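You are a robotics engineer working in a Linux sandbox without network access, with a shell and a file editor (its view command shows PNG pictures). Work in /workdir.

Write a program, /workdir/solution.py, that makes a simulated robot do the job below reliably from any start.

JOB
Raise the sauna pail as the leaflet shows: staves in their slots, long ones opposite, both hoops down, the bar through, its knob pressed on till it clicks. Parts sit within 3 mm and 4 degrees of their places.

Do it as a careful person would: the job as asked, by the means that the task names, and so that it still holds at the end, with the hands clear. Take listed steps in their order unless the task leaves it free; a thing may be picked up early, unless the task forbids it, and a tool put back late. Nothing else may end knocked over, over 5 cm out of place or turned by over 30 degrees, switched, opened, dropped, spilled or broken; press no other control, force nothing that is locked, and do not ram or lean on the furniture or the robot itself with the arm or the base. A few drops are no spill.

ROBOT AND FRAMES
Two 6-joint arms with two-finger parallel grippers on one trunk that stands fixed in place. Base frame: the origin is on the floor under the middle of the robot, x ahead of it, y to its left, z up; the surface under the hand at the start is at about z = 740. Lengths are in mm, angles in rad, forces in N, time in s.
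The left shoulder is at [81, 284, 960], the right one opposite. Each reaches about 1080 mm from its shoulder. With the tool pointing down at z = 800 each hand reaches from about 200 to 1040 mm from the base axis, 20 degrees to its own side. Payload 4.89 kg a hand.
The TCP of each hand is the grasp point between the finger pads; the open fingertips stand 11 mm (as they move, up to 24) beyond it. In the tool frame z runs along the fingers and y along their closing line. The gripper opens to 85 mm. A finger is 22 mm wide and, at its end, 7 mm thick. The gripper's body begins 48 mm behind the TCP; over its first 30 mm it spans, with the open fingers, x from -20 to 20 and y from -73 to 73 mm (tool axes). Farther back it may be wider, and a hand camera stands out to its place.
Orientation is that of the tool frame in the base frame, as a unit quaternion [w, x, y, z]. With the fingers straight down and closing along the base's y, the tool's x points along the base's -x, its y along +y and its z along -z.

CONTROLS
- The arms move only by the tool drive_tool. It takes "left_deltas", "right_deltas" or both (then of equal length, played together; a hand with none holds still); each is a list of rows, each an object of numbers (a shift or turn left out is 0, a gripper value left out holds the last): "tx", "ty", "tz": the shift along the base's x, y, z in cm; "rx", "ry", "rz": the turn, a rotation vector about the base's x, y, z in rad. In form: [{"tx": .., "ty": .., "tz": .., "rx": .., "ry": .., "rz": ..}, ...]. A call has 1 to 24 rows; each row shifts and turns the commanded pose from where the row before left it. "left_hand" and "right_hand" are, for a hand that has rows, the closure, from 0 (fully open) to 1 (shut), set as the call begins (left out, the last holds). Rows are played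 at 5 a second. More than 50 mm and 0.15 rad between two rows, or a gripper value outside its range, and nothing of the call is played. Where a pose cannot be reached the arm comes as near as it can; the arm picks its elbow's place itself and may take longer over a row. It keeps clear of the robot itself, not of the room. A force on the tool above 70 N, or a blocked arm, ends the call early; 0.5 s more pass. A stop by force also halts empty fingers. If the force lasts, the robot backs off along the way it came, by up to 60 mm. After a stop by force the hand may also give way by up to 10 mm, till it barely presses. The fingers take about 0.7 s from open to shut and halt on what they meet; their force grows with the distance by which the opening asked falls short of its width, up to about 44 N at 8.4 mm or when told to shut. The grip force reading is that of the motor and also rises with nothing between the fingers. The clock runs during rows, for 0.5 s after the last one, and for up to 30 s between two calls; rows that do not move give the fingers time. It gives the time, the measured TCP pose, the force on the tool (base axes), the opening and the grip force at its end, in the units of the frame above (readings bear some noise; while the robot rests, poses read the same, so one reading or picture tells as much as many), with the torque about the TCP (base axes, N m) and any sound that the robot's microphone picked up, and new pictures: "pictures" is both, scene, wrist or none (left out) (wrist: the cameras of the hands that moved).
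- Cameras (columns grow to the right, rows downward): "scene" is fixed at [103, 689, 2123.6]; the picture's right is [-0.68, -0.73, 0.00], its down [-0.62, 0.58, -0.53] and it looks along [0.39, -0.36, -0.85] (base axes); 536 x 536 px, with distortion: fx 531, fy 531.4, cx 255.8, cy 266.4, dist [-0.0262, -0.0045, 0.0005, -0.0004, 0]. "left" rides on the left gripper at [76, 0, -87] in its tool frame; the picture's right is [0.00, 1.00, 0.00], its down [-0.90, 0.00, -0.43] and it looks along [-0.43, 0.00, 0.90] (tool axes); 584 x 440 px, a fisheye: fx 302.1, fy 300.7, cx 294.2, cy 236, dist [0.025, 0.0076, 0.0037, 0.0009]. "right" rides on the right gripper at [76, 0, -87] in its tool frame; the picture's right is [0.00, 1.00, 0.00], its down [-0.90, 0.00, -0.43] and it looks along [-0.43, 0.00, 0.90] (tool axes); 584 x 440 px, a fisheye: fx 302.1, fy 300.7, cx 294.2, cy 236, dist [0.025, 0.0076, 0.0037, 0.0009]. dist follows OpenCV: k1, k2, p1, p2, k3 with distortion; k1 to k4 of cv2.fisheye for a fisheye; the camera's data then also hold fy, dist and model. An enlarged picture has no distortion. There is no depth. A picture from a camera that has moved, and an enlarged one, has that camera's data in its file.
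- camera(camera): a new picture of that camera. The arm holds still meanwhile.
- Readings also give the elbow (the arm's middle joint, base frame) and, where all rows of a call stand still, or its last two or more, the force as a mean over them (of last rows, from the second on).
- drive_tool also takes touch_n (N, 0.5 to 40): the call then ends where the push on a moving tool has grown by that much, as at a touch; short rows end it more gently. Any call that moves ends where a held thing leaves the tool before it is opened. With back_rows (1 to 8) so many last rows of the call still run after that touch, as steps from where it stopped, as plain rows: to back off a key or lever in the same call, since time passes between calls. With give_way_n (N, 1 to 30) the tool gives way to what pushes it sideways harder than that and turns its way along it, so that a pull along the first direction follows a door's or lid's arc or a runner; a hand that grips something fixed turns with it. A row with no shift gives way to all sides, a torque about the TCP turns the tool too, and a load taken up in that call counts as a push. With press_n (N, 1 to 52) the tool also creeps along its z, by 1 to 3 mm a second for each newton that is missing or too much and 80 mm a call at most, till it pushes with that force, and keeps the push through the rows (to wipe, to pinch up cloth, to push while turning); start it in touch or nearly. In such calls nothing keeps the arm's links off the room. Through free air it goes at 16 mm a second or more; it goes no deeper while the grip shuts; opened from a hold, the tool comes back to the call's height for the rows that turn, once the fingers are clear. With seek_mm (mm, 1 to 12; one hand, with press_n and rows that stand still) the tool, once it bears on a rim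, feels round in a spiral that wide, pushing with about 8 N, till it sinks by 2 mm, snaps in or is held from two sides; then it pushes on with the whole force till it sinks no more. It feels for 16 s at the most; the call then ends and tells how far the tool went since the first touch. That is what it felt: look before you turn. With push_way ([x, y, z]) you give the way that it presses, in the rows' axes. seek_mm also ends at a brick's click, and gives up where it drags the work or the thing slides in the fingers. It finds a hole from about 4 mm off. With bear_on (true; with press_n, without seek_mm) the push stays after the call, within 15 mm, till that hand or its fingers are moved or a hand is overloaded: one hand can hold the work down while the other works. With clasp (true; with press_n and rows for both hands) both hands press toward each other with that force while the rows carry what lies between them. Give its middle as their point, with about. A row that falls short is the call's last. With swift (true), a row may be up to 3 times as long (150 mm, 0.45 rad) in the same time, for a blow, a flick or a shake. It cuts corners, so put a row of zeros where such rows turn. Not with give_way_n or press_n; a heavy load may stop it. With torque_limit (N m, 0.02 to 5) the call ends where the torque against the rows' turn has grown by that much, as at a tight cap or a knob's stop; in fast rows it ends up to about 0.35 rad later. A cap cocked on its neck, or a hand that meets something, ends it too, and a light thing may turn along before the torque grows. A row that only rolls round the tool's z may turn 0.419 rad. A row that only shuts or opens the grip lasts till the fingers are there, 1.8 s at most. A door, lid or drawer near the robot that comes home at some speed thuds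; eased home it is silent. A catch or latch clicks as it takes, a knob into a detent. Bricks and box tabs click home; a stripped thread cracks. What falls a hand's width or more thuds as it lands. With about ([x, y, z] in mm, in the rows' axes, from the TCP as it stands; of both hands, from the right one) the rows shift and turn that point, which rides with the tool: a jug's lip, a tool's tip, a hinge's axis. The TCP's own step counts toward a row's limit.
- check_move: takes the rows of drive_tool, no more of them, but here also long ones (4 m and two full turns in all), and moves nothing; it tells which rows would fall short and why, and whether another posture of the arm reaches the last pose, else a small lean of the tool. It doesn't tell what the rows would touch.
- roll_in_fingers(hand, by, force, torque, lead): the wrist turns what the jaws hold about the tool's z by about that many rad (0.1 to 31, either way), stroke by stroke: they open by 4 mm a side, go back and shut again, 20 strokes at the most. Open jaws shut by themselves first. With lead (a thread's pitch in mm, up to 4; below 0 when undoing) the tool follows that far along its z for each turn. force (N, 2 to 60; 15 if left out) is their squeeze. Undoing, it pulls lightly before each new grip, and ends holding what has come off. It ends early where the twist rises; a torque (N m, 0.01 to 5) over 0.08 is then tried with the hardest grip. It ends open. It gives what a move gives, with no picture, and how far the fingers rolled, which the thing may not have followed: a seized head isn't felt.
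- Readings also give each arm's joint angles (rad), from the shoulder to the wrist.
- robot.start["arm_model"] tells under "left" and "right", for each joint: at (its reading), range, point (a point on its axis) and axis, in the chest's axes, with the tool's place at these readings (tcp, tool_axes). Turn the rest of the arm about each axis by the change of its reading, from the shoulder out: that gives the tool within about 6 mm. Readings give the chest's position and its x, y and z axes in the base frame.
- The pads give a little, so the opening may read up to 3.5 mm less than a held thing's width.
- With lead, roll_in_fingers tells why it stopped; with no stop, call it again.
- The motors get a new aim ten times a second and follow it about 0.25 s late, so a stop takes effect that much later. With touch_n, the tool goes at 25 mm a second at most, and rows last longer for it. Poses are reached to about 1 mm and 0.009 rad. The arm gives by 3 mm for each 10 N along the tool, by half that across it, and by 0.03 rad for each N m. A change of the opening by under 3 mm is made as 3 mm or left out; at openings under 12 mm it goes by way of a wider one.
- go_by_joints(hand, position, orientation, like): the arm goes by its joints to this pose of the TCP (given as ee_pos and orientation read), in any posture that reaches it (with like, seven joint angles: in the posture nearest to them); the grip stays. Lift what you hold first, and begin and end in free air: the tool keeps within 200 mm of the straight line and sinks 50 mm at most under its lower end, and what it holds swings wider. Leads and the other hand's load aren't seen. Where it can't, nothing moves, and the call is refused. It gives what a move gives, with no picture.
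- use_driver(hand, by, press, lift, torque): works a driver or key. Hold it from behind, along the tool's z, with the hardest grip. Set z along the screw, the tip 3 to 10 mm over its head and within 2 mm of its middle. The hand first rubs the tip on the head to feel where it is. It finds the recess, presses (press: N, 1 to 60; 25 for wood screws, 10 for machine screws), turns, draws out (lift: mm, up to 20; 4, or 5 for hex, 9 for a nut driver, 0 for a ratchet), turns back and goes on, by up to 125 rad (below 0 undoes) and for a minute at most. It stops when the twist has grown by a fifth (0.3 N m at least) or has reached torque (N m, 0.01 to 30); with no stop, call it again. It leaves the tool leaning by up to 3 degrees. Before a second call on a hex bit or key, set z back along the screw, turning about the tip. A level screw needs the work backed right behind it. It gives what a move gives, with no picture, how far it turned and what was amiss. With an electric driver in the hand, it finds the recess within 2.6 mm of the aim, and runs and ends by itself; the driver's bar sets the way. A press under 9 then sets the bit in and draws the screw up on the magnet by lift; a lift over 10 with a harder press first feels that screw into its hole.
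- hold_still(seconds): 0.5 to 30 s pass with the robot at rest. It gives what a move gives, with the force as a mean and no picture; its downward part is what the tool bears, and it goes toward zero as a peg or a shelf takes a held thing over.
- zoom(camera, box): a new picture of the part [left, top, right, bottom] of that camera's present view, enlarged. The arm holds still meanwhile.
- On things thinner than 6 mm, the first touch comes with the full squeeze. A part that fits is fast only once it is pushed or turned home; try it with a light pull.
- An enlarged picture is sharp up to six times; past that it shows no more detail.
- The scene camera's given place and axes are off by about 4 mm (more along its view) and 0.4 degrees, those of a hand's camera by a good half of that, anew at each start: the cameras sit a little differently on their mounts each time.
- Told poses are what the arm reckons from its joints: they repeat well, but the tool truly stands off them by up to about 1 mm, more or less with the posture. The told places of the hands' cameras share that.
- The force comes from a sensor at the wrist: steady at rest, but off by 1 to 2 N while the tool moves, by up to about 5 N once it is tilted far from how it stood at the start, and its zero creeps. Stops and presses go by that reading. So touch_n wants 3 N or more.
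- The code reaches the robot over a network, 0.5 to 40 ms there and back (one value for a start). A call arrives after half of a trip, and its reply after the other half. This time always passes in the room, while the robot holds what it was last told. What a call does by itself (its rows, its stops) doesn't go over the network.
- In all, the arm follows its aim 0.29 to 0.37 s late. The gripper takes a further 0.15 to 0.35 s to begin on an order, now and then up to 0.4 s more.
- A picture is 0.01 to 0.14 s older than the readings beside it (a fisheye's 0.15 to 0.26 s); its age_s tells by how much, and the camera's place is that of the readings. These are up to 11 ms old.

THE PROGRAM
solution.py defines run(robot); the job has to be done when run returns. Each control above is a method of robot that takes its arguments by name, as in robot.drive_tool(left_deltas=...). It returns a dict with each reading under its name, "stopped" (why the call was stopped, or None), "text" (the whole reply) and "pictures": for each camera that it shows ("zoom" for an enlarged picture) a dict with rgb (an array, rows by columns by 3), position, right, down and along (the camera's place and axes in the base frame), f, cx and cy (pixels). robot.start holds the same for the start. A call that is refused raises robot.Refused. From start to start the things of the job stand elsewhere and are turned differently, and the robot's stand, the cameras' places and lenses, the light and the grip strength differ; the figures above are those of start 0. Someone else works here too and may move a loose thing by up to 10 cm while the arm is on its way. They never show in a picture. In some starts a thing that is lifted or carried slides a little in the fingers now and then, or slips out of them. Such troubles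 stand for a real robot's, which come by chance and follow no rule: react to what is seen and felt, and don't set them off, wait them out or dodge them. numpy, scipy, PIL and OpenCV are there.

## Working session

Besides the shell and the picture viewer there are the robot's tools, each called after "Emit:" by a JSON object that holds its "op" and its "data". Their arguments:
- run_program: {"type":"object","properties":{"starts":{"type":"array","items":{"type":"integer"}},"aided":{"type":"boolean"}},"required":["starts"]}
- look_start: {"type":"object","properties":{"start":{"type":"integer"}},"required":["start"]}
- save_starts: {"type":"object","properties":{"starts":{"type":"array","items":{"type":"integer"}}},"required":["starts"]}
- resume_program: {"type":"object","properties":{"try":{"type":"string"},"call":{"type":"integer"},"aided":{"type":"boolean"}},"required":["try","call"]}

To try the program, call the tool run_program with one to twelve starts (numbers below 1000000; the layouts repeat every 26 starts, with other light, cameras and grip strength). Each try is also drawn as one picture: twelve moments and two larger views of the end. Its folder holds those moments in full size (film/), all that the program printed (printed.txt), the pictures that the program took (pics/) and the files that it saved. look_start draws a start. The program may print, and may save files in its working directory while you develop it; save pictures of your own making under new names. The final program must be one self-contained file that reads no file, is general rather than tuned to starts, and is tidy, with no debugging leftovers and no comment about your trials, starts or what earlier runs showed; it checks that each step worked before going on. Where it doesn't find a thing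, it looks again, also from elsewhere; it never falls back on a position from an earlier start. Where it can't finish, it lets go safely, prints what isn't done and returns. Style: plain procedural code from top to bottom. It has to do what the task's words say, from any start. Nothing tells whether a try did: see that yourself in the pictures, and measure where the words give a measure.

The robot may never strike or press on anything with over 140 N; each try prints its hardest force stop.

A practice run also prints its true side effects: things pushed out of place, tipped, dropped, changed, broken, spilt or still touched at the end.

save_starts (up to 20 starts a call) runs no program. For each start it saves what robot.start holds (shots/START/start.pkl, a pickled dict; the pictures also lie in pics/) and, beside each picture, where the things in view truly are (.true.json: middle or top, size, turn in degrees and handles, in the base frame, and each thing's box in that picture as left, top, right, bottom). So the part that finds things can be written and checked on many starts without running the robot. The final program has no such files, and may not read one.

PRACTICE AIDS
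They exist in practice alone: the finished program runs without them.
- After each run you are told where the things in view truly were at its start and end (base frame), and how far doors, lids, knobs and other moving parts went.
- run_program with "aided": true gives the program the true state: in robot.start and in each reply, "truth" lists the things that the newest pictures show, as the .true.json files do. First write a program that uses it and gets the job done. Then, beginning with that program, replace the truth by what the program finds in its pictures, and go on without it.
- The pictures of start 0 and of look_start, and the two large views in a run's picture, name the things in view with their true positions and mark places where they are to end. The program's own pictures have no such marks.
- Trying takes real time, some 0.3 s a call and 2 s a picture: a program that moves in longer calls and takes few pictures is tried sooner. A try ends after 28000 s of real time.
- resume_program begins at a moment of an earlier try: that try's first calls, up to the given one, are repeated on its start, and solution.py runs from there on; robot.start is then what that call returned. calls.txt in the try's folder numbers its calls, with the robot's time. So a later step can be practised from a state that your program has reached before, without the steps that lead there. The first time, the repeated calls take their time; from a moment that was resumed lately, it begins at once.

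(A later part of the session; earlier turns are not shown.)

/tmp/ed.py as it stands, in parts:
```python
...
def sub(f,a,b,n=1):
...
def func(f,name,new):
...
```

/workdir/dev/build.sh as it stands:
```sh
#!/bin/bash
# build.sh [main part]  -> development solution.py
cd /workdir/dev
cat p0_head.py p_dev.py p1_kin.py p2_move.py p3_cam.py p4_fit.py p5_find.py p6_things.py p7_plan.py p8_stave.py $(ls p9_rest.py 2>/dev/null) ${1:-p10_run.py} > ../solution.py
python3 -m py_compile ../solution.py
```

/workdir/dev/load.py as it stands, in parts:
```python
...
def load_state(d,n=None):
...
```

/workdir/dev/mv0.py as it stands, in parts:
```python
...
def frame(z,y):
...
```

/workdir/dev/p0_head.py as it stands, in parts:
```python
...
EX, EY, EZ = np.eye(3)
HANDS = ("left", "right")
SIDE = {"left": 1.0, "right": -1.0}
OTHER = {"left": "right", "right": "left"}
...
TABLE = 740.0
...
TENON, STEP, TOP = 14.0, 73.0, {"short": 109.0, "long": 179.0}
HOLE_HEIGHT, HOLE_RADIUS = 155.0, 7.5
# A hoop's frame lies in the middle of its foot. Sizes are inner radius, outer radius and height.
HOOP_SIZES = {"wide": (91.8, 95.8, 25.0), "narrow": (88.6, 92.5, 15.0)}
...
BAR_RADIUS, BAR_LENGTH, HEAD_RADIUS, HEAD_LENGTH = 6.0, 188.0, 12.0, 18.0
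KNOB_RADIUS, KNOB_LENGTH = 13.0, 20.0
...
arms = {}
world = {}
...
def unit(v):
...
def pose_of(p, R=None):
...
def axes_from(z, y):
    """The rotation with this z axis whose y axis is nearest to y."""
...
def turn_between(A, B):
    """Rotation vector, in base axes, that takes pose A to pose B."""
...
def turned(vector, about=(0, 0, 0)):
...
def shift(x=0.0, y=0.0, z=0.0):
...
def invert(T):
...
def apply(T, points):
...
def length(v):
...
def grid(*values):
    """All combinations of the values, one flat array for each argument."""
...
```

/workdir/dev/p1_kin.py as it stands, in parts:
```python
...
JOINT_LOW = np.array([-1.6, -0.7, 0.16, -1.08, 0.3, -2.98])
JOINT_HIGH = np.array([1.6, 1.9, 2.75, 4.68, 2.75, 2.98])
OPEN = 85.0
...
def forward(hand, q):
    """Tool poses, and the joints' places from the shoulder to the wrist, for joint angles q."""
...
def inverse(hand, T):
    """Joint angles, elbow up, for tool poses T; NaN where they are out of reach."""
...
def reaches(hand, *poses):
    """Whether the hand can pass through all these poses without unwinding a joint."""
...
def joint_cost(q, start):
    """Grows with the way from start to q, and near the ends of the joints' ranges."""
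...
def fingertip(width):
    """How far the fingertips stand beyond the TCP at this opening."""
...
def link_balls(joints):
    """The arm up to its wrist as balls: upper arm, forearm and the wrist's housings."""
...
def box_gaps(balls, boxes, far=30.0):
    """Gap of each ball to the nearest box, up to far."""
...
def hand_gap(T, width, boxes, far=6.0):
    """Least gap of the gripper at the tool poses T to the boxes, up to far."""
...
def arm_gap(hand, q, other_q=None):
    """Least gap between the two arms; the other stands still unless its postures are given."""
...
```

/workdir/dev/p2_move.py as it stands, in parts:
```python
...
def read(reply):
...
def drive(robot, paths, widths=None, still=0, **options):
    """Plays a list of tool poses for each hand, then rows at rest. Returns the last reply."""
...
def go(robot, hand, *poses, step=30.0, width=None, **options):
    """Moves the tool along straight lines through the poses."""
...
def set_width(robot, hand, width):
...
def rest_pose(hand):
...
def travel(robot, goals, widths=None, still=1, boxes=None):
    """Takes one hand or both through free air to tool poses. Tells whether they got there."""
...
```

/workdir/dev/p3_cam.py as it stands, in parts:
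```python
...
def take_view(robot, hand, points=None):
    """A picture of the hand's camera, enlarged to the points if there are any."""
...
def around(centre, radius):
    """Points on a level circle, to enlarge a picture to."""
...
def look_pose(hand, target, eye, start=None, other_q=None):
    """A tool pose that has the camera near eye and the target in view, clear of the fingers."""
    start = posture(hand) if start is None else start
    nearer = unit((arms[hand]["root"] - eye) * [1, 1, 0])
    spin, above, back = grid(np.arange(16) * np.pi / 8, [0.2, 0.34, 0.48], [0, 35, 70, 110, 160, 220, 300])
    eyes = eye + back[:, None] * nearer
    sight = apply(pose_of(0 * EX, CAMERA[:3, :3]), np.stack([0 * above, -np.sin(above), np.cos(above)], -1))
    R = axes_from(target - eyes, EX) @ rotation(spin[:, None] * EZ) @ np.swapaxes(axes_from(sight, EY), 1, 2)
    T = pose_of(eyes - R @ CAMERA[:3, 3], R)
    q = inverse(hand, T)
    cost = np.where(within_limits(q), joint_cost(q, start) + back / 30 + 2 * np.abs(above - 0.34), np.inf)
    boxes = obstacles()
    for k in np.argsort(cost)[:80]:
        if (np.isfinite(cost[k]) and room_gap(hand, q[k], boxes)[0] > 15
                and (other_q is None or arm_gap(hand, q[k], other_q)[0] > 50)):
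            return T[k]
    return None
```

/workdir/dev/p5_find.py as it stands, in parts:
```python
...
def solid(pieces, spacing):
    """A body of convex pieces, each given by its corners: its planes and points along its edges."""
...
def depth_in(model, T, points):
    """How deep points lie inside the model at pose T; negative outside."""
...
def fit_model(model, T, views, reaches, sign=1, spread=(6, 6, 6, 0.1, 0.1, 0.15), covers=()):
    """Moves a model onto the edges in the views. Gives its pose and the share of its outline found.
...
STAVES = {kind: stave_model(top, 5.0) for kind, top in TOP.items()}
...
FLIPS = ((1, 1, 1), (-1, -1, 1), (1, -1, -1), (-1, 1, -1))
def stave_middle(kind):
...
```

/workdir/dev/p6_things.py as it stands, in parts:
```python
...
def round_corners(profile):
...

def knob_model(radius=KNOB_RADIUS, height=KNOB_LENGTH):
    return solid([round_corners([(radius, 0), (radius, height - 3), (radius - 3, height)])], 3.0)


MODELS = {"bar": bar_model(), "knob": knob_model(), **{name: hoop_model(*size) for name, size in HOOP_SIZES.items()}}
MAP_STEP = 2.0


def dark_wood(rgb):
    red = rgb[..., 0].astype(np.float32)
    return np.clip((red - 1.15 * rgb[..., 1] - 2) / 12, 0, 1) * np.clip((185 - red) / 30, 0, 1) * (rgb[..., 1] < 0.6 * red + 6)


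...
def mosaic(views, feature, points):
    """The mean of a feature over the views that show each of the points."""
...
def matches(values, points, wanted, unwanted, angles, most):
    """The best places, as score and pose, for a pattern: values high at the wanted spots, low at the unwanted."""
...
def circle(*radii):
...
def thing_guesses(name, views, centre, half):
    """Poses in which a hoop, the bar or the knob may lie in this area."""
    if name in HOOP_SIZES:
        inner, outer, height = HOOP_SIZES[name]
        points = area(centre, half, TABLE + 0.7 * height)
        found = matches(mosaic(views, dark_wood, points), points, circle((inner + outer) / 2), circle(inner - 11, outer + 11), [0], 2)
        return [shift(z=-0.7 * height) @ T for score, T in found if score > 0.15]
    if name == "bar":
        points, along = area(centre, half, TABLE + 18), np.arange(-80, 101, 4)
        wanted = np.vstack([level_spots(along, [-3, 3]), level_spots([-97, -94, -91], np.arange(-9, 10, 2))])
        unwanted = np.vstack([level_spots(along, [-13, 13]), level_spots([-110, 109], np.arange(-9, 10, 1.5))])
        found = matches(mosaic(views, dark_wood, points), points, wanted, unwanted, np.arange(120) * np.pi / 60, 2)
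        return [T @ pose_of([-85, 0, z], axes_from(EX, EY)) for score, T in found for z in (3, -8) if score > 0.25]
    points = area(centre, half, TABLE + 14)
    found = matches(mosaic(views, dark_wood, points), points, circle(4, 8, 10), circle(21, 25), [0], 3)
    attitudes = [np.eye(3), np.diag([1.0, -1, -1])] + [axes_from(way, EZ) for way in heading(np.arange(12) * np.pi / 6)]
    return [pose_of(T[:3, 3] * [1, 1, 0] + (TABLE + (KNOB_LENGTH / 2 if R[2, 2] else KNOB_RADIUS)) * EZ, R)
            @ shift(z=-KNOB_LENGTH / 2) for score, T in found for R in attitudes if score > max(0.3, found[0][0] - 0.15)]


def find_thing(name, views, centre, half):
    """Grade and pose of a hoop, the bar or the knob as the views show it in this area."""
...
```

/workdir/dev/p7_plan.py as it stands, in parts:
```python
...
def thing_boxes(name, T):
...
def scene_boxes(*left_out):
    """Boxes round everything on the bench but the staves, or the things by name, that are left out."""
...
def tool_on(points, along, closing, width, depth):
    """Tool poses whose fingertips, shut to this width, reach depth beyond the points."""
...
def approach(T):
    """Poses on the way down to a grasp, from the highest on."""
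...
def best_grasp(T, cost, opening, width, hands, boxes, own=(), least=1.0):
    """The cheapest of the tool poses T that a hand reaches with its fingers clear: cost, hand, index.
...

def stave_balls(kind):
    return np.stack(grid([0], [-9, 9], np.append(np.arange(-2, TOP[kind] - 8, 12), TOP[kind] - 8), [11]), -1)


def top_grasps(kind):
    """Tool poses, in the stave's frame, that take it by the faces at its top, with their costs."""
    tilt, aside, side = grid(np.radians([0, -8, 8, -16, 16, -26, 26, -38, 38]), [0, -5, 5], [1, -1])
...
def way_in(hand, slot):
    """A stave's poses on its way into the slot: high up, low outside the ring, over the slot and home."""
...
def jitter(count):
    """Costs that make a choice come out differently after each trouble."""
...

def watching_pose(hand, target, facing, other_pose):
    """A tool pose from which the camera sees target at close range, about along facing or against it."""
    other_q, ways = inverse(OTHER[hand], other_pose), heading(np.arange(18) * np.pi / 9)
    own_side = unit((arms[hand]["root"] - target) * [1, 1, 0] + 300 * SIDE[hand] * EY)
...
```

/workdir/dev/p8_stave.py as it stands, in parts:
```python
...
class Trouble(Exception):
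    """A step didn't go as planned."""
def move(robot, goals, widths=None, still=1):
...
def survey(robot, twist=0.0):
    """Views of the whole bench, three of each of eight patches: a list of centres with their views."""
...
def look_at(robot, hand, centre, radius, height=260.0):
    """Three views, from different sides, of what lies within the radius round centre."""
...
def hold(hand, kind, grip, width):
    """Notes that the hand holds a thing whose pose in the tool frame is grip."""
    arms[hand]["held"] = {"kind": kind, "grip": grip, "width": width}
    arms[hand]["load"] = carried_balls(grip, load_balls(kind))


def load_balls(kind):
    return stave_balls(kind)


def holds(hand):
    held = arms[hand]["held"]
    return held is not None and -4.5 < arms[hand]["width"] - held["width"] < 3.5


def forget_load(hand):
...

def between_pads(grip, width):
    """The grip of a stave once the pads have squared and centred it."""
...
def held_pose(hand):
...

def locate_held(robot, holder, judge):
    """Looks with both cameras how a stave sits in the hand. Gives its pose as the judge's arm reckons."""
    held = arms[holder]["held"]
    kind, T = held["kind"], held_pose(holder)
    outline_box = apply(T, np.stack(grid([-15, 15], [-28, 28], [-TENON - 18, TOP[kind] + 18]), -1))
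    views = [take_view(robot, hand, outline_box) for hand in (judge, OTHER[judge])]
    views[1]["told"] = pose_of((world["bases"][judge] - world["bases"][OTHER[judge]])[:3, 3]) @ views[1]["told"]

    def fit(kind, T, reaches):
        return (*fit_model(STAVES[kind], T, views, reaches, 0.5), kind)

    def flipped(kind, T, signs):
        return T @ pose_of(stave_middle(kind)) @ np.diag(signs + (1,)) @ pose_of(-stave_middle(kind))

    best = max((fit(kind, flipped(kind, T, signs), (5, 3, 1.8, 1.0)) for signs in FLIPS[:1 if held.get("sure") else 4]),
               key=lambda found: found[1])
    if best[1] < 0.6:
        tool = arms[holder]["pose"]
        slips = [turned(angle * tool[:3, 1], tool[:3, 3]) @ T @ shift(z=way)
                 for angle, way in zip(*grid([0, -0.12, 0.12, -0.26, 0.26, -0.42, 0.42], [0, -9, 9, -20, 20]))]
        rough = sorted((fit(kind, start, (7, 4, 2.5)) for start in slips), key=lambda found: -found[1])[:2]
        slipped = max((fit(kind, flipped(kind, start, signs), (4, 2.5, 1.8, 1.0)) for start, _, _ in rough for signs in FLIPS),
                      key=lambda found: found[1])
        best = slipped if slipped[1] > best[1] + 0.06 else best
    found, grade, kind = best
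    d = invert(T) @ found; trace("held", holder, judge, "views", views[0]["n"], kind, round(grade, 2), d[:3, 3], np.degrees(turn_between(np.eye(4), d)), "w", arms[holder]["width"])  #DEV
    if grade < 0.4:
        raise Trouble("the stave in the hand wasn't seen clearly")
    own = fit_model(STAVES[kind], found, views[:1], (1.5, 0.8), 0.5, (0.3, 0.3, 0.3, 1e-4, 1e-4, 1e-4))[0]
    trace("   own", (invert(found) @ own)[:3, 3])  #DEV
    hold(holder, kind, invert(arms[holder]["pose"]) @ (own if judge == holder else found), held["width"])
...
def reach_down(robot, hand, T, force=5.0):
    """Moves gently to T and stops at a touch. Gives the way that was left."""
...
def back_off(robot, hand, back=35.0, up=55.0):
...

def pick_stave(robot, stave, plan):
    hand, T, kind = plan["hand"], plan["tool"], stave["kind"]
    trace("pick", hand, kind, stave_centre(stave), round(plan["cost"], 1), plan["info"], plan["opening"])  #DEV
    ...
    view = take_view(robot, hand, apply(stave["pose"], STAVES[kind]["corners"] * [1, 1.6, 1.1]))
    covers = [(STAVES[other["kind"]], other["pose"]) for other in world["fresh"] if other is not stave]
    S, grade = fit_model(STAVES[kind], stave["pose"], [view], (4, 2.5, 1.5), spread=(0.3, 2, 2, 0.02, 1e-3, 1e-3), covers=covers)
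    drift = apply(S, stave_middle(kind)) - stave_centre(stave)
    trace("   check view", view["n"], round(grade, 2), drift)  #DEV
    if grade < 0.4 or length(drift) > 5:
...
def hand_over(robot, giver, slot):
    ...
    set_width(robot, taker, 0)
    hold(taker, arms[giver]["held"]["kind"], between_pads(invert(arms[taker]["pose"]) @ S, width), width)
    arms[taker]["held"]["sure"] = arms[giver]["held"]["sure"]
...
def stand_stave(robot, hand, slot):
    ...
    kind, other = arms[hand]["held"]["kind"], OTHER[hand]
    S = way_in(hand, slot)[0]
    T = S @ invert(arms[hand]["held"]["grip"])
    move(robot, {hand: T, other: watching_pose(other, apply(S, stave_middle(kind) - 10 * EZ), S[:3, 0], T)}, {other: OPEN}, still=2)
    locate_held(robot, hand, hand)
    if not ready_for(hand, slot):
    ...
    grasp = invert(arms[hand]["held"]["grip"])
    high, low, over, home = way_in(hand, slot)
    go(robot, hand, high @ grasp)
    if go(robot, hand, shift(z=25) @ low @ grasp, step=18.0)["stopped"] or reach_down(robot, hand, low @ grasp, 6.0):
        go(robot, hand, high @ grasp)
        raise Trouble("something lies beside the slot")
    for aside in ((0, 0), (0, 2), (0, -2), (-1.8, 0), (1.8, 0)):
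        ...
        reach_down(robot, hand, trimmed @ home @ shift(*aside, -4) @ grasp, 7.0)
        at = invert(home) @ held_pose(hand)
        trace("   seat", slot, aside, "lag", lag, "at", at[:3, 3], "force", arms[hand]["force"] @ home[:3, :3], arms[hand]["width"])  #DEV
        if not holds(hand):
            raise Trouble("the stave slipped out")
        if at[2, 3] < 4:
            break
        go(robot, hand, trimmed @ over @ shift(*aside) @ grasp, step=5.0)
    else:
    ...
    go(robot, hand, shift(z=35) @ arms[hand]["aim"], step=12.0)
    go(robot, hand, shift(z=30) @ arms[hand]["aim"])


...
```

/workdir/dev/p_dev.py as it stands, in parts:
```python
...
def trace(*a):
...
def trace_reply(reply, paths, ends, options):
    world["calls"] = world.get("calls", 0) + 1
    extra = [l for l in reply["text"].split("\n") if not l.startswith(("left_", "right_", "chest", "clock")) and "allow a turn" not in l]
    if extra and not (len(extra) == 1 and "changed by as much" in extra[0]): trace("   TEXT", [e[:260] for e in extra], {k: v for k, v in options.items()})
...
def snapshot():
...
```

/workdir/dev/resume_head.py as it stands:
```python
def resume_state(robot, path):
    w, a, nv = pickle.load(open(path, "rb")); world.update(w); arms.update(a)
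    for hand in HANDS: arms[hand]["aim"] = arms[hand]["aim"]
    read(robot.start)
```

View /workdir/runs/013_start19/film.png

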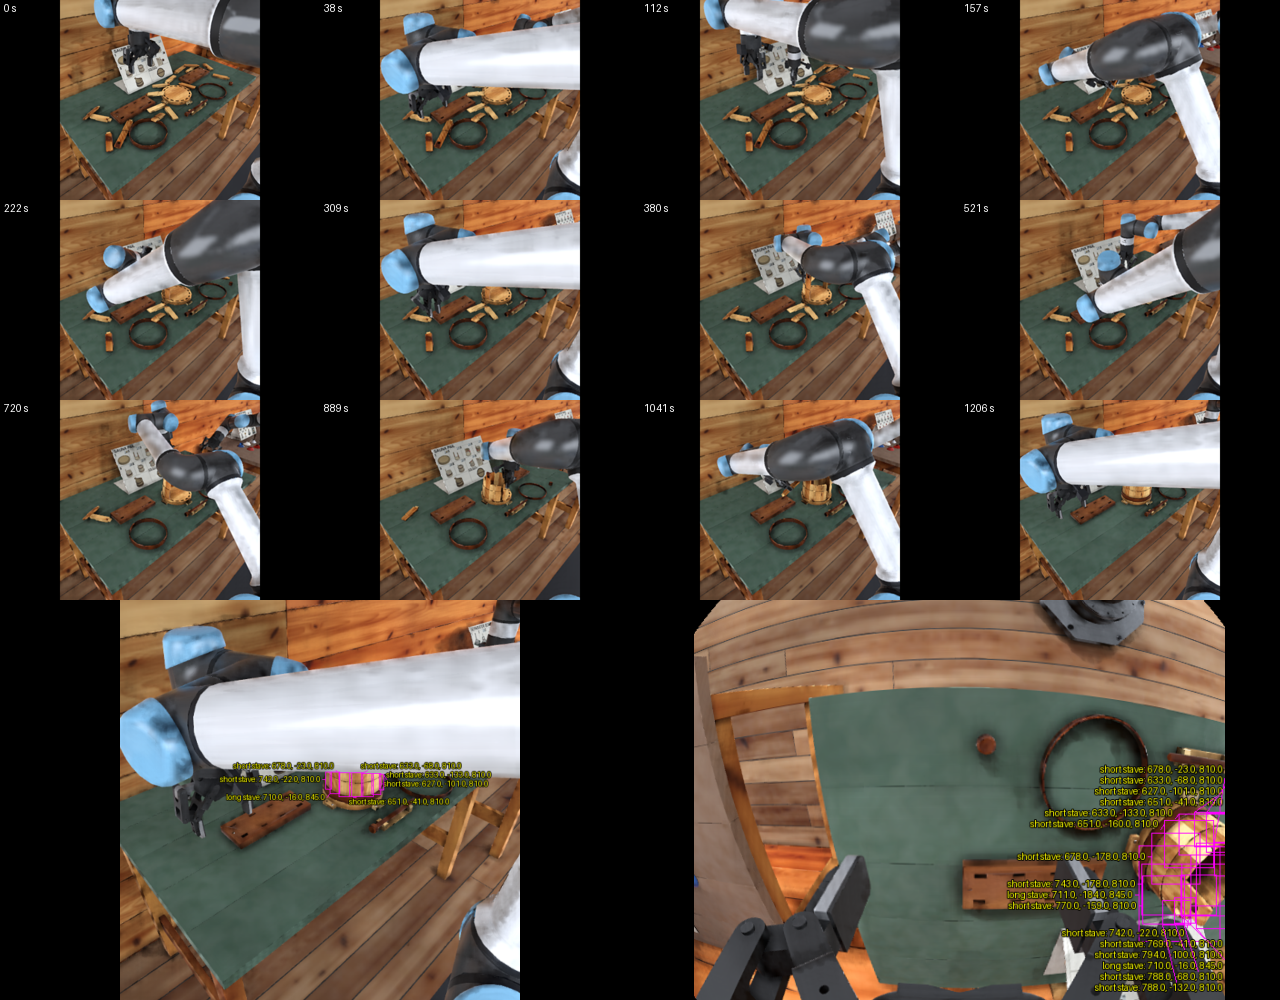

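```bash
cd /workdir/dev
cat > /tmp/e.py <<'E'
exec(open('/workdir/dev/ed.py').read())
sub('p0_head.py','HOLE_HEIGHT, HOLE_RADIUS = 155.0, 7.5','UPPER_RADIUS, HOLE_HEIGHT = 88.0, 154.5')
sub('p1_kin.py','4.68, 2.75, 2.98])','4.68, 2.25, 2.98])')
sub('p_dev.py','"chest", "clock"))','"chest", "clock", "stops so far"))')
sub('p3_cam.py','arm_gap(hand, q[k], other_q)[0] > 50)','arm_gap(hand, q[k], other_q).min() > 55)')
sub('p7_plan.py','def watching_pose(hand, target, facing, other_pose):','def watching_pose(hand, target, facing, other_poses):')
sub('p7_plan.py','inverse(OTHER[hand], other_pose)','inverse(OTHER[hand], np.array(other_poses))')
sub('p6_things.py','MAP_STEP = 2.0','PARTS = {**STAVES, **MODELS}\nMAP_STEP = 2.0')
sub('p6_things.py','def dark_wood(','''def middle_of(kind):
    corners = PARTS[kind]["corners"]
    return (corners.min(0) + corners.max(0)) / 2


def surroundings(kind, T, margin):
    """Points all round a part at pose T, to enlarge a picture to."""
    corners = PARTS[kind]["corners"]
    return (apply(T, corners)[:, None] + margin * np.vstack([np.eye(3), -np.eye(3)])).reshape(-1, 3)


def dark_wood(''')
func('p8_stave.py','load_balls','''
def load_balls(kind):
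    if kind in HOOP_SIZES:
        return np.hstack([circle(93)[::4] + 10 * EZ, np.full((24, 1), 16)])
    if kind in STAVES:
        return np.stack(grid([0], [-9, 9], np.append(np.arange(-2, TOP[kind] - 8, 12), TOP[kind] - 8), [11]), -1)
    return np.stack(grid([0], [0], np.arange(-9, BAR_LENGTH, 12) if kind == "bar" else [10], [12]), -1)
''')
s=open('/workdir/dev/p7_plan.py').read(); i=s.index('def stave_balls'); j=s.index('def top_grasps'); open('/workdir/dev/p7_plan.py','w').write(s[:i]+s[j:])
func('p8_stave.py','between_pads','''
def between_pads(kind, grip, width):
    """The grip of a part once the pads have squared and centred it."""
    if kind in HOOP_SIZES:
        wall = apply(grip, unit(invert(grip)[:3, 3] * [1, 1, 0]) * np.mean(HOOP_SIZES[kind][:2]))
        return shift(y=-wall[1]) @ grip
    if kind not in STAVES:
        return shift(y=-grip[1, 3]) @ grip
    across = grip[:3, int(width > 25)]
    across = across * np.sign(across[1])
    grip = turned(np.cross(across, EY) * np.arccos(min(1.0, across[1])) / (length(np.cross(across, EY)) + 1e-9)) @ grip
    return shift(y=-apply(grip, np.array([-1.5 * (width < 12.5), 0, 0]))[1]) @ grip
''')
func('p8_stave.py','locate_held','''
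def locate_held(robot, holder, judge):
    """Looks with both cameras how a part sits in the hand. Gives its pose as the judge's arm reckons."""
    held = arms[holder]["held"]
    kind, T, tool = held["kind"], held_pose(holder), arms[holder]["pose"]
    views = [take_view(robot, hand, surroundings(kind, T, 18)) for hand in (judge, OTHER[judge])]
    views[1]["told"] = pose_of((world["bases"][judge] - world["bases"][OTHER[judge]])[:3, 3]) @ views[1]["told"]
    flips = FLIPS if kind in STAVES else FLIPS[::2] if kind == "knob" else FLIPS[:1]
    sign, spread = (0.5, (6, 6, 6, 0.1, 0.1, 0.15)) if kind in STAVES else (0, (6, 6, 6, 0.03, 0.03, 0.001))

    def best_fit(starts, flips, reaches):
        middle = pose_of(middle_of(kind))
        starts = [start @ middle @ np.diag(signs + (1,)) @ invert(middle) for start in starts for signs in flips]
        return sorted((fit_model(PARTS[kind], start, views, reaches, sign, spread) for start in starts), key=lambda fit: -fit[1])

    found, grade = best_fit([T], flips[:1] if held.get("sure") else flips, (5, 3, 1.8, 1.0))[0]
    if grade < 0.6:
        slips = [turned(angle * tool[:3, 1], tool[:3, 3]) @ T @ shift(z=way)
                 for angle, way in zip(*grid([0, -0.12, 0.12, -0.26, 0.26, -0.42, 0.42], [0, -9, 9, -20, 20]))]
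        rough = best_fit(slips, flips[:1], (7, 4, 2.5))[:2]
        slipped = best_fit([start for start, _ in rough], flips, (4, 2.5, 1.8, 1.0))[0]
        if slipped[1] > grade + 0.06:
            found, grade = slipped
    d = invert(T) @ found; trace("held", holder, judge, "views", views[0]["n"], kind, round(grade, 2), d[:3, 3], np.degrees(turn_between(np.eye(4), d)), "w", arms[holder]["width"])  #DEV
    if grade < 0.4:
        raise Trouble("the part in the hand wasn't seen clearly")
    hold(holder, kind, invert(tool) @ found, held["width"])
    arms[holder]["held"]["sure"] = grade > 0.6
    return found
''')
func('p8_stave.py','pick_stave','''
def pick_up(robot, kind, S, plan, covers=()):
    """Picks up the part that lies at the pose S, after a last look at it."""
    hand, T = plan["hand"], plan["tool"]
    trace("pick", hand, kind, apply(S, middle_of(kind)), round(plan["cost"], 1), plan.get("info"), plan["opening"])  #DEV
    move(robot, {hand: approach(T)[0]}, {hand: plan["opening"]})
    go(robot, hand, approach(T)[1], still=1)
    view, upright = take_view(robot, hand, surroundings(kind, S, 10)), np.abs(S[2, :3]) > 0.7
    spread = np.append(2 - 1.7 * upright, 0.001 + 0.02 * upright)
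    found, grade = fit_model(PARTS[kind], S, [view], (4, 2.5, 1.5), int(kind in STAVES), spread, covers)
    drift = apply(found, middle_of(kind)) - apply(S, middle_of(kind))
    trace("   check view", view["n"], round(grade, 2), drift)  #DEV
    if grade < 0.4 or length(drift) > 5:
        raise Trouble("the part isn't where it was")
    S, T = pose_of(drift * [1, 1, 0]) @ S, pose_of(drift * [1, 1, 0]) @ T
    go(robot, hand, approach(T)[2])
    left = reach_down(robot, hand, T)
    if left > 4.5:
        raise Trouble("the fingers met something on their way down")
    if left:
        go(robot, hand, arms[hand]["aim"] @ shift(z=-2.0))
    set_width(robot, hand, 0)
    hold(hand, kind, between_pads(kind, invert(arms[hand]["pose"]) @ S, plan["width"]), plan["width"])
    trace("   shut", arms[hand]["width"], arms[hand]["force"])  #DEV
    if holds(hand):
        go(robot, hand, shift(z=20) @ arms[hand]["aim"], step=7.0)
        go(robot, hand, shift(z=55) @ arms[hand]["aim"], step=20.0)
    if not holds(hand):
        raise Trouble("the part didn't stay in the fingers")
''')
sub('p8_stave.py','''            pick_stave(robot, stave, plan)
''','''            covers = [(STAVES[other["kind"]], other["pose"]) for other in world["fresh"] if other is not stave]
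            pick_up(robot, stave["kind"], stave["pose"], plan, covers)
            world["staves"] = [other for other in world["staves"] if other is not stave]
''')
sub('p8_stave.py','''    hold(taker, arms[giver]["held"]["kind"], between_pads(invert(arms[taker]["pose"]) @ S, width), width)''','''    kind = arms[giver]["held"]["kind"]
    hold(taker, kind, between_pads(kind, invert(arms[taker]["pose"]) @ S, width), width)''')
sub('p8_stave.py','''    S = way_in(hand, slot)[0]
    T = S @ invert(arms[hand]["held"]["grip"])
    move(robot, {hand: T, other: watching_pose(other, apply(S, stave_middle(kind) - 10 * EZ), S[:3, 0], T)}, {other: OPEN}, still=2)
''','''    high, low, over, home = way_in(hand, slot)
    poses = [S @ invert(arms[hand]["held"]["grip"]) for S in (high, low, home)]
    watching = watching_pose(other, apply(high, stave_middle(kind) - 10 * EZ), high[:3, 0], poses)
    move(robot, {hand: poses[0], other: watching}, {other: OPEN}, still=2)
''')
sub('p8_stave.py','''    high, low, over, home = way_in(hand, slot)
    go(robot, hand, high @ grasp)
''','''    go(robot, hand, high @ grasp)
''')
sub('p8_stave.py','''        at = invert(home) @ held_pose(hand)
''','''        at = invert(home) @ held_pose(hand)
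        for force in (12.0, 18.0, 25.0):
            if 1.5 < at[2, 3] < TENON - 1.2:
                trace("      push", force, at[:3, 3], arms[hand]["force"] @ home[:3, :3])  #DEV
                reach_down(robot, hand, shift(z=-at[2, 3] - 1.5 - 0.2 * force) @ arms[hand]["aim"], force)
                at = invert(home) @ held_pose(hand)
''')
sub('p8_stave.py','''    go(robot, hand, shift(z=30) @ arms[hand]["aim"])
''','''    go(robot, hand, shift(z=60) @ arms[hand]["aim"])
''')
sub('p6_things.py','''def knob_model(radius=KNOB_RADIUS, height=KNOB_LENGTH):
    return solid([round_corners([(radius, 0), (radius, height - 3), (radius - 3, height)])], 3.0)''','''def knob_model(radius=KNOB_RADIUS, height=KNOB_LENGTH):
    return solid([round_corners([(radius, 0), (radius, height - 3), (radius - 3, height)])], 3.0)''')
E
python3 /tmp/e.py
cat > p9_rest.py <<'E'
# ---------------------------------------------------------------- fetching hoops, bar and knob
def thing_way(name, hand):
    """Poses of a thing at the pail: where it starts on its way in, and how far the hand takes it."""
    base = world["bases"][hand]
    if name in HOOP_SIZES:
        return [base @ shift(z=TOP["long"] + 25), base @ shift(z=TOP["short"] + 13 - HOOP_SIZES[name][2])]
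    bar = base @ pose_of([0, UPPER_RADIUS, HOLE_HEIGHT], axes_from(-EY, EX))
    if name == "bar":
        return [bar @ shift(z=-BAR_LENGTH - 20), bar]
    return [bar @ shift(z=BAR_LENGTH + 110), bar @ shift(z=2 * UPPER_RADIUS)]


def thing_grasps(name):
    """Tool poses, in a thing's frame and short of their roll round its axis, with their costs and the width."""
    if name in HOOP_SIZES:
        inner, outer, height = HOOP_SIZES[name]
        return tool_on([(inner + outer) / 2, 0, height], -EZ, np.array([EX, -EX]), 4.5, 11), np.zeros(2), 4.5
    width, way, front = (2 * HEAD_RADIUS, 1, 0) if name == "bar" else (2 * KNOB_RADIUS, -1, 0)
    pitch, side = grid(np.radians([0, 15, 30, 45, 60]), [1, -1])
    along = np.cos(pitch)[:, None] * EX + np.sin(pitch)[:, None] * way * EZ
    depth = 7 - 4 * pitch
    back = 1.5 + 11 * np.cos(pitch) + depth * np.sin(pitch)
    T = tool_on((front - way * back)[:, None] * EZ, along, side[:, None] * EY, width, depth)
    return T, ((pitch - (0.26 if name == "bar" else 0.8)) / 0.4) ** 2 + 2 * (way * T[:, 2, 0] > 0), width


def rolled(grasps):
    """The grasps in all their rolls round the z axis; the roll is the first index."""
    return turned(np.arange(32)[:, None] * np.pi / 16 * EZ) if grasps is None else np.array(
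        [turned(k * np.pi / 16 * EZ) @ grasps for k in range(32)])


def fitting_grasp(name, hand, grasp, width):
    """Cost and roll of a grasp with which the hand can best take the thing on its way at the pail."""
    grasps, boxes = rolled(grasp), scene_boxes(name)
    start, end = (S @ grasps for S in thing_way(name, hand))
    good = reaches(hand, end, start)
    good[good] = hand_gap(end[good], width + 14, boxes) > 0
    good[good] = box_gaps(link_balls(forward(hand, inverse(hand, end[good]))[1]), boxes).min(1, initial=30) > 10
    cost = 0.3 * joint_cost(inverse(hand, end), inverse(hand, rest_pose(hand))) + 2 * (1 + end[:, 2, 2])
    cost = np.where(good, cost + (6 - hand_gap(end, width + 40, boxes, 6.0)) / 8, np.inf)
    return cost.min(), grasps[cost.argmin()]


def plan_thing(name):
    """The best way to pick a thing up so that the same hand can fit it."""
    S, best = world["things"][name], {"cost": np.inf}
    grasps, costs, width = thing_grasps(name)
    for hand in {"bar": ["left"], "knob": ["right"]}.get(name, HANDS):
        cost = np.tile(costs + [fitting_grasp(name, hand, grasp, width)[0] for grasp in grasps], 32)
        T = (S @ rolled(grasps)).reshape(-1, 4, 4)
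        cost = np.where(T[:, 2, 2] < -0.5, cost + 30 * T[:, 2, 1] ** 2 + jitter(len(T)), np.inf)
        total, _, k = best_grasp(T, cost, width + 22, width, {hand: 0}, scene_boxes(name), thing_boxes(name, S), 0.5)
        if total < best["cost"]:
            best = {"cost": total, "hand": hand, "tool": T[k], "opening": width + 22, "width": width}
            best["info"] = (T[k][:3, 2], T[k][:3, 0])  #DEV
    return best


def look_for_thing(robot, name):
    """Finds a thing where it was last, else round there, else anywhere on the bench; the last look is a close one."""
    things, near = world["things"], 55.0 if name == "knob" else 125.0
    for radius in (near, near + 120, None, near, None, near):
        if name in things and radius:
            centre = np.append(apply(things[name], middle_of(name))[:2], TABLE + 12)
            views = look_at(robot, "left" if centre[1] > 0 else "right", centre, radius, max(200, 1.9 * radius))
            grade, T = find_thing(name, views, centre, radius)
        else:
            world["surveys"] += 1
            views = [view for _, views in survey(robot, 0.7 * world["surveys"]) for view in views]
            grade, T = find_thing(name, views, world["base"][:3, 3] + 60 * EX, np.array([360, 680]))
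        if grade > 0.55:
            things[name] = T
            if radius == near and length(apply(T, middle_of(name))[:2] - centre[:2]) < 30:
                return
            return look_for_thing(robot, name) if radius != near else None
    raise Trouble("the %s wasn't found" % NAMES[name])


def bring(robot, name):
    """Takes a thing to the pail and looks how it sits in the hand. Gives the hand and its pose in the thing's frame."""
    hand = next((hand for hand in HANDS if arms[hand]["held"]), None)
    if hand is None:
        look_for_thing(robot, name)
        plan = plan_thing(name)
        if not np.isfinite(plan["cost"]):
            raise Trouble("the %s can't be taken where it lies" % NAMES[name])
        pick_up(robot, name, world["things"][name], plan)
        hand = plan["hand"]
        del world["things"][name]
    held, other = arms[hand]["held"], OTHER[hand]
    cost, grasp = fitting_grasp(name, hand, invert(held["grip"]), held["width"])
    hold(hand, name, invert(grasp), held["width"])
    way = thing_way(name, hand)
    watching = watching_pose(other, apply(way[0], middle_of(name)), EY if name == "knob" else EX, [S @ grasp for S in way])
    trace("bring", name, hand, round(cost, 1), (way[1] @ grasp)[:3, 3], (way[1] @ grasp)[:3, 2], inverse(hand, way[1] @ grasp)[0])  #DEV
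    move(robot, {hand: way[0] @ grasp, other: watching}, {other: OPEN}, still=2)
    if not holds(hand):
        raise Trouble("the %s slipped out" % NAMES[name])
    locate_held(robot, hand, hand)
    return hand, invert(arms[hand]["held"]["grip"])


NAMES = {"wide": "wide hoop", "narrow": "narrow hoop", "bar": "bar", "knob": "knob"}


def let_go(robot, hand, spare=14.0):
    width = arms[hand]["held"]["width"]
    forget_load(hand)
    set_width(robot, hand, width + spare)


# ---------------------------------------------------------------- the hoops
def lower_hoop(robot, name):
    """Lowers a hoop round the staves as far as the fingers can go, and lets it slide from there."""
    hand, grasp = bring(robot, name)
    high, _ = thing_way(name, hand)
    tips = apply(grasp, fingertip(arms[hand]["width"]) * EZ)[2]
    go(robot, hand, high @ grasp)
    trimmed = np.eye(4)
    for height in (TOP["long"] + 5, TOP["long"] - 20, TOP["short"] + 10, TOP["short"] + 2 - tips):
        T = world["bases"][hand] @ shift(z=height) @ grasp
        left = reach_down(robot, hand, trimmed @ T, 4.0)
        trace("   down", height, left, (invert(world["bases"][hand]) @ held_pose(hand))[:3, 3], arms[hand]["force"], arms[hand]["moment"], world["calls"])  #DEV
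        if left > 3:
            break
        if height > TOP["short"]:
            trimmed = trim(robot, hand, T, invert(grasp)[:3, 3], trimmed)
    if not holds(hand):
        raise Trouble("the %s slipped out" % NAMES[name])
    if height - 3 + left > TOP["long"] - 15:
        go(robot, hand, high @ grasp, step=10.0)
        raise Trouble("the %s didn't pass the long staves" % NAMES[name])
    let_go(robot, hand)
    go(robot, hand, shift(z=90) @ arms[hand]["aim"])


def view_pail(robot, height):
    """Views of the pail's wall from the left and the right, the near side and above."""
    centre, views = world["base"][:3, 3] + height * EZ, []
    for x, y in ((-220, 130), (60, 250)):
        for hand in HANDS:
            T = look_pose(hand, centre, centre + [x, y * SIDE[hand], 170])
            if T is not None and travel(robot, {hand: T}, {hand: OPEN}, still=2):
                views.append(take_view(robot, hand, np.vstack([around(centre + z * EZ, 112) for z in (-height - 10, 170 - height)])))
    return views
E
cat > /tmp/e.py <<'E'
exec(open('/workdir/dev/ed.py').read())
func('p8_stave.py','trim','''
def trim(robot, hand, T, point, trimmed=np.eye(4), way=EZ):
    """Shifts the aim from trimmed @ T till a point of the tool is read in line, along way, with its place at T."""
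    for _ in range(3):
        miss = apply(T, point) - apply(arms[hand]["pose"], point)
        miss -= way * (miss @ way)
        trace("      trim", miss, arms[hand]["force"])  #DEV
        if length(miss) < 0.6 or length(arms[hand]["force"]) > 4:
            break
        trimmed = pose_of(0.8 * miss) @ trimmed
        go(robot, hand, trimmed @ T, still=1)
    return trimmed
''')
E
python3 /tmp/e.py
cat > /tmp/t.py <<'E'
exec(open('/workdir/dev/env.py').read())
for s in (19,23,2,9):
    load_state(f'/workdir/runs/012_start{s}')
    for name in ('wide','narrow','bar','knob'):
        t=time.time(); p=plan_thing(name)
        if np.isfinite(p['cost']):
            g=invert(world['things'][name])@p['tool']; c,g2=fitting_grasp(name,p['hand'],g,p['width']); E=thing_way(name,p['hand'])[1]@g2
            print(s,name,round(p['cost'],1),p['hand'],p['info'],'| end',E[:3,3]-world['base'][:3,3],E[:3,2],E[:3,0],inverse(p['hand'],E)[0],round(time.time()-t,1))
        else: print(s,name,'none',world['things'][name][:3,2:].T)
E
python3 /tmp/t.py
```

```text
19 wide 1.0 left (array([-0.,  0., -1.]), array([-0.56,  0.83,  0.  ])) | end [-91.81  17.38 135.27] [-0. -0. -1.] [ 0.19  0.98 -0.  ] [ 0.55  0.7   1.24  1.94  1.57 -1.21] 0.1
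19 narrow 0.8 right (array([ 0.,  0., -1.]), array([-0.38, -0.92, -0.  ])) | end [ 50.22 -74.65 134.75] [-0.  0. -1.] [-0.83 -0.56  0.  ] [ 0.16  0.68  1.28  1.96  1.57 -0.43] 0.1
19 bar 1.2 left (array([ 0.  , -0.26, -0.97]), array([-0.  ,  0.97, -0.26])) | end [ -0.07 105.7  172.08] [ 0.   -0.26 -0.97] [-0.    0.97 -0.26] [ 0.31  0.66  1.27  2.01  1.32 -1.24] 0.1
19 knob 1.6 right (array([-0.27,  0.66, -0.7 ]), array([-0.27,  0.65,  0.71])) | end [  -0.07 -113.5   168.38] [-0.    0.71 -0.71] [-0.   -0.71 -0.71] [-0.15  0.51  1.63  1.99  0.8  -1.79] 0.1
23 wide 1.0 left (array([ 0.01,  0.  , -1.  ]), array([-0.98,  0.2 , -0.01])) | end [-52.4   78.08 135.41] [-0.  0. -1.] [-0.83 -0.55  0.  ] [0.43 0.78 1.1  1.88 1.57 1.01] 0.1
23 narrow 0.8 right (array([-0.,  0., -1.]), array([-1., -0.,  0.])) | end [-50.16 -75.29 134.57] [ 0.  0. -1.] [-0.83  0.56  0.  ] [0.17 0.58 1.46 2.04 1.57 0.76] 0.1
23 bar 1.1 left (array([-0.  , -0.26, -0.97]), array([ 0.  ,  0.97, -0.26])) | end [ -3.63 106.34 171.95] [ 0.19 -0.26 -0.95] [ 0.05  0.97 -0.25] [ 0.31  0.69  1.28  2.23  1.38 -1.26] 0.1
23 knob 1.8 right (array([ 0.27,  0.63, -0.73]), array([0.27, 0.68, 0.68])) | end [  -0.   -114.34  168.15] [ 0.    0.71 -0.71] [-0.   -0.71 -0.71] [-0.14  0.62  1.46  1.94  0.79 -1.77] 0.1
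2 wide 0.9 left (array([ 0.,  0., -1.]), array([-0.98,  0.2 ,  0.  ])) | end [-52.    77.99 135.54] [ 0.  0. -1.] [-0.83 -0.55 -0.  ] [0.39 0.62 1.38 2.   1.57 0.98] 0.1
2 narrow 0.8 right (array([ 0.  ,  0.01, -1.  ]), array([-0.98, -0.2 , -0.  ])) | end [ 50.37 -75.11 134.46] [ 0. -0. -1.] [-0.83 -0.56 -0.  ] [ 0.22  0.72  1.21  1.93  1.57 -0.37] 0.1
2 bar 1.0 left (array([-0.  , -0.26, -0.96]), array([ 0.  ,  0.96, -0.26])) | end [  0.17 106.19 172.44] [-0.   -0.26 -0.97] [ 0.    0.97 -0.26] [ 0.25  0.6   1.35  2.02  1.32 -1.32] 0.1
2 knob 1.4 right (array([-0.41,  0.59, -0.7 ]), array([-0.38,  0.59,  0.71])) | end [   0.08 -113.96  168.07] [-0.    0.71 -0.71] [ 0.   -0.71 -0.71] [-0.08  0.53  1.62  2.08  0.79 -1.68] 0.1
9 wide 1.0 left (array([-0.  ,  0.01, -1.  ]), array([-1.,  0.,  0.])) | end [-93.69   0.84 135.58] [ 0.  0. -1.] [0. 1. 0.] [ 0.42  0.67  1.3   1.97  1.57 -1.15] 0.1
9 narrow 1.0 right (array([-0.,  0., -1.]), array([-1., -0.,  0.])) | end [-50.05 -75.82 134.53] [-0. -0. -1.] [-0.83  0.55  0.  ] [0.3  0.67 1.31 1.97 1.57 0.89] 0.1
9 bar none [[  0.    -1.     0.01]
 [583.96 100.24 758.77]]
9 knob none [[ -0.05  -0.99   0.16]
 [583.32 117.91 754.8 ]]
```

```bash
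cd /workdir/dev; cat > /tmp/e.py <<'E'
exec(open('/workdir/dev/ed.py').read())
func('p9_rest.py','look_for_thing','''
def look_for_thing(robot, name):
    """Finds a thing where it was last, else round there, else anywhere on the bench; the last look is a close one."""
    things, near = world["things"], 55.0 if name == "knob" else 125.0
    radius = near if name in things else None
    for _ in range(7):
        if radius:
            centre = np.append(apply(things[name], middle_of(name))[:2], TABLE + 12)
            views = look_at(robot, "left" if centre[1] > 0 else "right", centre, radius, max(200, 1.9 * radius))
            grade, T = find_thing(name, views, centre, radius)
        else:
            world["surveys"] += 1
            views = [view for _, views in survey(robot, 0.7 * world["surveys"]) for view in views]
            grade, T = find_thing(name, views, world["base"][:3, 3] + 60 * EX, np.array([360, 680]))
        if grade < 0.55:
            radius = near + 120 if radius == near else None
            continue
        things[name] = T
        if radius == near and length(apply(T, middle_of(name))[:2] - centre[:2]) < 30:
            return
        radius = near
    raise Trouble("the %s wasn't found" % NAMES[name])
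''')
func('p9_rest.py','rolled','''
def rolled(grasps):
    """The grasps in all their rolls round the z axis; the roll is the first index."""
    return np.array([turned(k * np.pi / 16 * EZ) @ grasps for k in range(32)])
''')
sub('p6_things.py','''    found = matches(mosaic(views, dark_wood, points), points, circle(4, 8, 10), circle(21, 25), [0], 3)
''','''    found = matches(mosaic(views, dark_wood, points), points, circle(4, 8, 10), circle(21, 25), [0], 5)
    if "bar" in world["things"]:
        found = [(score, T) for score, T in found if depth_in(MODELS["bar"], world["things"]["bar"], T[:3, 3]) < -12]
''')
E
python3 /tmp/e.py
cat >> p9_rest.py <<'E'


# ---------------------------------------------------------------- the bar and the knob
SEARCH = np.array([(0, 0), (0, 1), (0, -1), (1, 0), (-1, 0), (1, 1), (-1, -1), (1, -1), (-1, 1)], float)


def thread_bar(robot):
    """Threads the bar through both long staves, feeling for each hole, till its head lies against the first."""
    hand, grasp = bring(robot, "bar")
    start, home = thing_way("bar", hand)
    holes, tip = np.array([[0, 0, 5], [0, 0, 2 * UPPER_RADIUS - 5]]), apply(invert(grasp), BAR_LENGTH * EZ)

    def at_depth(depth):
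        way = unit(holes[1] - holes[0])
        return home @ pose_of(holes[0] + way * (depth - 5 - BAR_LENGTH), axes_from(way, EY)) @ grasp

    go(robot, hand, at_depth(-20))
    for k, face in enumerate((0, 2 * UPPER_RADIUS - 11)):
        for aside in 2.8 * SEARCH:
            holes[k:, :2] = holes[0, :2] * k + aside
            left = reach_down(robot, hand, at_depth(face - 6), 8.0)
            trimmed = trim(robot, hand, at_depth(face - 6), tip, way=EY)
            left = left or reach_down(robot, hand, trimmed @ at_depth(face + 16), 6.0)
            trace("   hole", k, aside, "left", left, apply(invert(home) @ arms[hand]["pose"], tip), arms[hand]["force"], arms[hand]["moment"], world["calls"])  #DEV
            if not holds(hand):
                raise Trouble("the bar slipped out")
            if left < 11:
                break
            go(robot, hand, trimmed @ at_depth(face - 6), step=5.0)
        else:
            go(robot, hand, at_depth(-20), step=10.0)
            raise Trouble("the bar didn't find a hole")
    left = reach_down(robot, hand, trimmed @ at_depth(BAR_LENGTH + 2), 6.0)
    trace("   home", left, (invert(home) @ held_pose(hand))[:3, 3], arms[hand]["force"])  #DEV
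    let_go(robot, hand)
    world["things"]["bar"] = home
    back_off(robot, hand)


def press_knob(robot):
    """The left hand backs the bar's head while the right presses the knob on."""
    _, grasp = bring(robot, "knob")
    snapshot()  #DEV
    head = apply(thing_way("bar", "left")[1], -HEAD_LENGTH * EZ)
    backing = tool_on(head + 11 * EY, -EZ, EX, 0, 7)[0]
    tip = thing_way("bar", "right")[1] @ shift(z=BAR_LENGTH)
    tip[2, 3] -= 0.8
    move(robot, {"left": shift(y=25, z=50) @ backing, "right": tip @ shift(z=30) @ grasp}, {"left": 0})
    go(robot, "left", shift(y=25) @ backing)
    left = reach_down(robot, "left", shift(y=-3) @ backing, 3.0)
    trace("   backed", left, arms["left"]["pose"][:3, 3] - backing[:3, 3], arms["left"]["force"])  #DEV
    backing = arms["left"]["pose"]
    reach_down(robot, "right", tip @ shift(z=4) @ grasp)
    trimmed = trim(robot, "right", tip @ shift(z=4) @ grasp, invert(grasp)[:3, 3], way=EY)
    reach_down(robot, "right", trimmed @ tip @ shift(z=-14) @ grasp, 4.0)
    for _ in range(45):
        at = (invert(tip) @ held_pose("right"))[:3, 3]
        push = -arms["right"]["force"][1]
        aims = {"right": shift(y=1.0) @ arms["right"]["aim"],
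                "left": pose_of((backing - arms["left"]["pose"])[:3, 3] * [0, 0.8, 0]) @ arms["left"]["aim"]}
        trace("   press", at, arms["right"]["force"], "left", (arms["left"]["pose"] - backing)[:3, 3], arms["left"]["force"], arms["right"]["width"])  #DEV
        if push > 45 or at[2] < -14:
            break
        reply = drive(robot, {hand: [aims[hand]] for hand in HANDS})
        if "click" in reply["text"]:
            trace("   press", (invert(tip) @ held_pose("right"))[:3, 3], arms["right"]["force"], "left", (arms["left"]["pose"] - backing)[:3, 3], arms["left"]["force"], arms["right"]["width"])  #DEV
            break
    drive(robot, {hand: [arms[hand]["pose"]] for hand in HANDS})
    let_go(robot, "right")
    go(robot, "left", shift(y=20) @ arms["left"]["aim"], shift(y=20, z=60) @ arms["left"]["aim"])
    back_off(robot, "right")
E
cat resume_head.py > e8.py; cat >> e8.py <<'E'
def run(robot):
    resume_state(robot, "/workdir/runs/012_start19/state_0792.pkl")
    for name in HOOP_SIZES:
        lower_hoop(robot, name)
        world["things"][name] = world["base"] @ shift(z=0 if name == "wide" else STEP)
        view_pail(robot, 60); snapshot()
    thread_bar(robot); snapshot()
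    press_knob(robot)
    view_pail(robot, 100)
    move(robot, {h: rest_pose(h) for h in HANDS})
E
./build.sh e8.py
```

```text
(no output)
```

Emit:
{"op": "resume_program", "data": {"try": "012_start19", "call": 792}}

```text
start 19: the program ran to its end; ended at 1367 s after 160 calls; force stops 0; side effects: none; picture: runs/014_start19/film.png
truly, at the start (base frame, mm): long stave middle [932.0, -402.0, 747.0], turned 153.0 degrees; short stave middle [856.0, -104.0, 752.0], turned 180.0 degrees; short stave middle [893.0, -492.0, 760.0], turned 167.0 degrees; short stave middle [874.0, -217.0, 747.0], turned -170.0 degrees; short stave middle [639.0, -530.0, 747.0], turned -69.0 degrees; short stave middle [869.0, -449.0, 747.0], turned -175.0 degrees; short stave middle [806.0, -595.0, 747.0], turned -112.0 degrees; short stave middle [735.0, -237.0, 747.0], turned -72.0 degrees; long stave middle [669.0, 338.0, 747.0], turned -57.0 degrees; short stave middle [615.0, 54.0, 747.0], turned -108.0 degrees; short stave middle [920.0, 390.0, 754.0], turned 20.0 degrees; short stave middle [622.0, 140.0, 764.0], turned -73.0 degrees; short stave middle [804.0, 6.0, 759.0], turned 51.0 degrees; short stave middle [847.0, 371.0, 747.0], turned 122.0 degrees; short stave middle [673.0, 427.0, 747.0], turned -118.0 degrees; short stave middle [702.0, 81.0, 747.0], turned 171.0 degrees
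truly, at the end (base frame, mm): long stave middle [711.0, -187.0, 846.0], turned -90.0 degrees; short stave middle [743.0, -24.0, 810.0], turned 68.0 degrees; short stave middle [679.0, -179.0, 810.0], turned -111.0 degrees; short stave middle [770.0, -42.0, 810.0], turned 45.0 degrees; short stave middle [651.0, -42.0, 810.0], turned 135.0 degrees; short stave middle [627.0, -102.0, 810.0], turned 180.0 degrees; short stave middle [633.0, -70.0, 810.0], turned 157.0 degrees; short stave middle [795.0, -101.0, 810.0], turned 0.0 degrees; long stave middle [710.0, -18.0, 846.0], turned 90.0 degrees; short stave middle [788.0, -69.0, 810.0], turned 23.0 degrees; short stave middle [633.0, -134.0, 810.0], turned -157.0 degrees; short stave middle [743.0, -179.0, 810.0], turned -68.0 degrees; short stave middle [651.0, -161.0, 810.0], turned -134.0 degrees; short stave middle [678.0, -24.0, 810.0], turned 112.0 degrees; short stave middle [788.0, -133.0, 810.0], turned -22.0 degrees; short stave middle [770.0, -161.0, 810.0], turned -45.0 degrees
```

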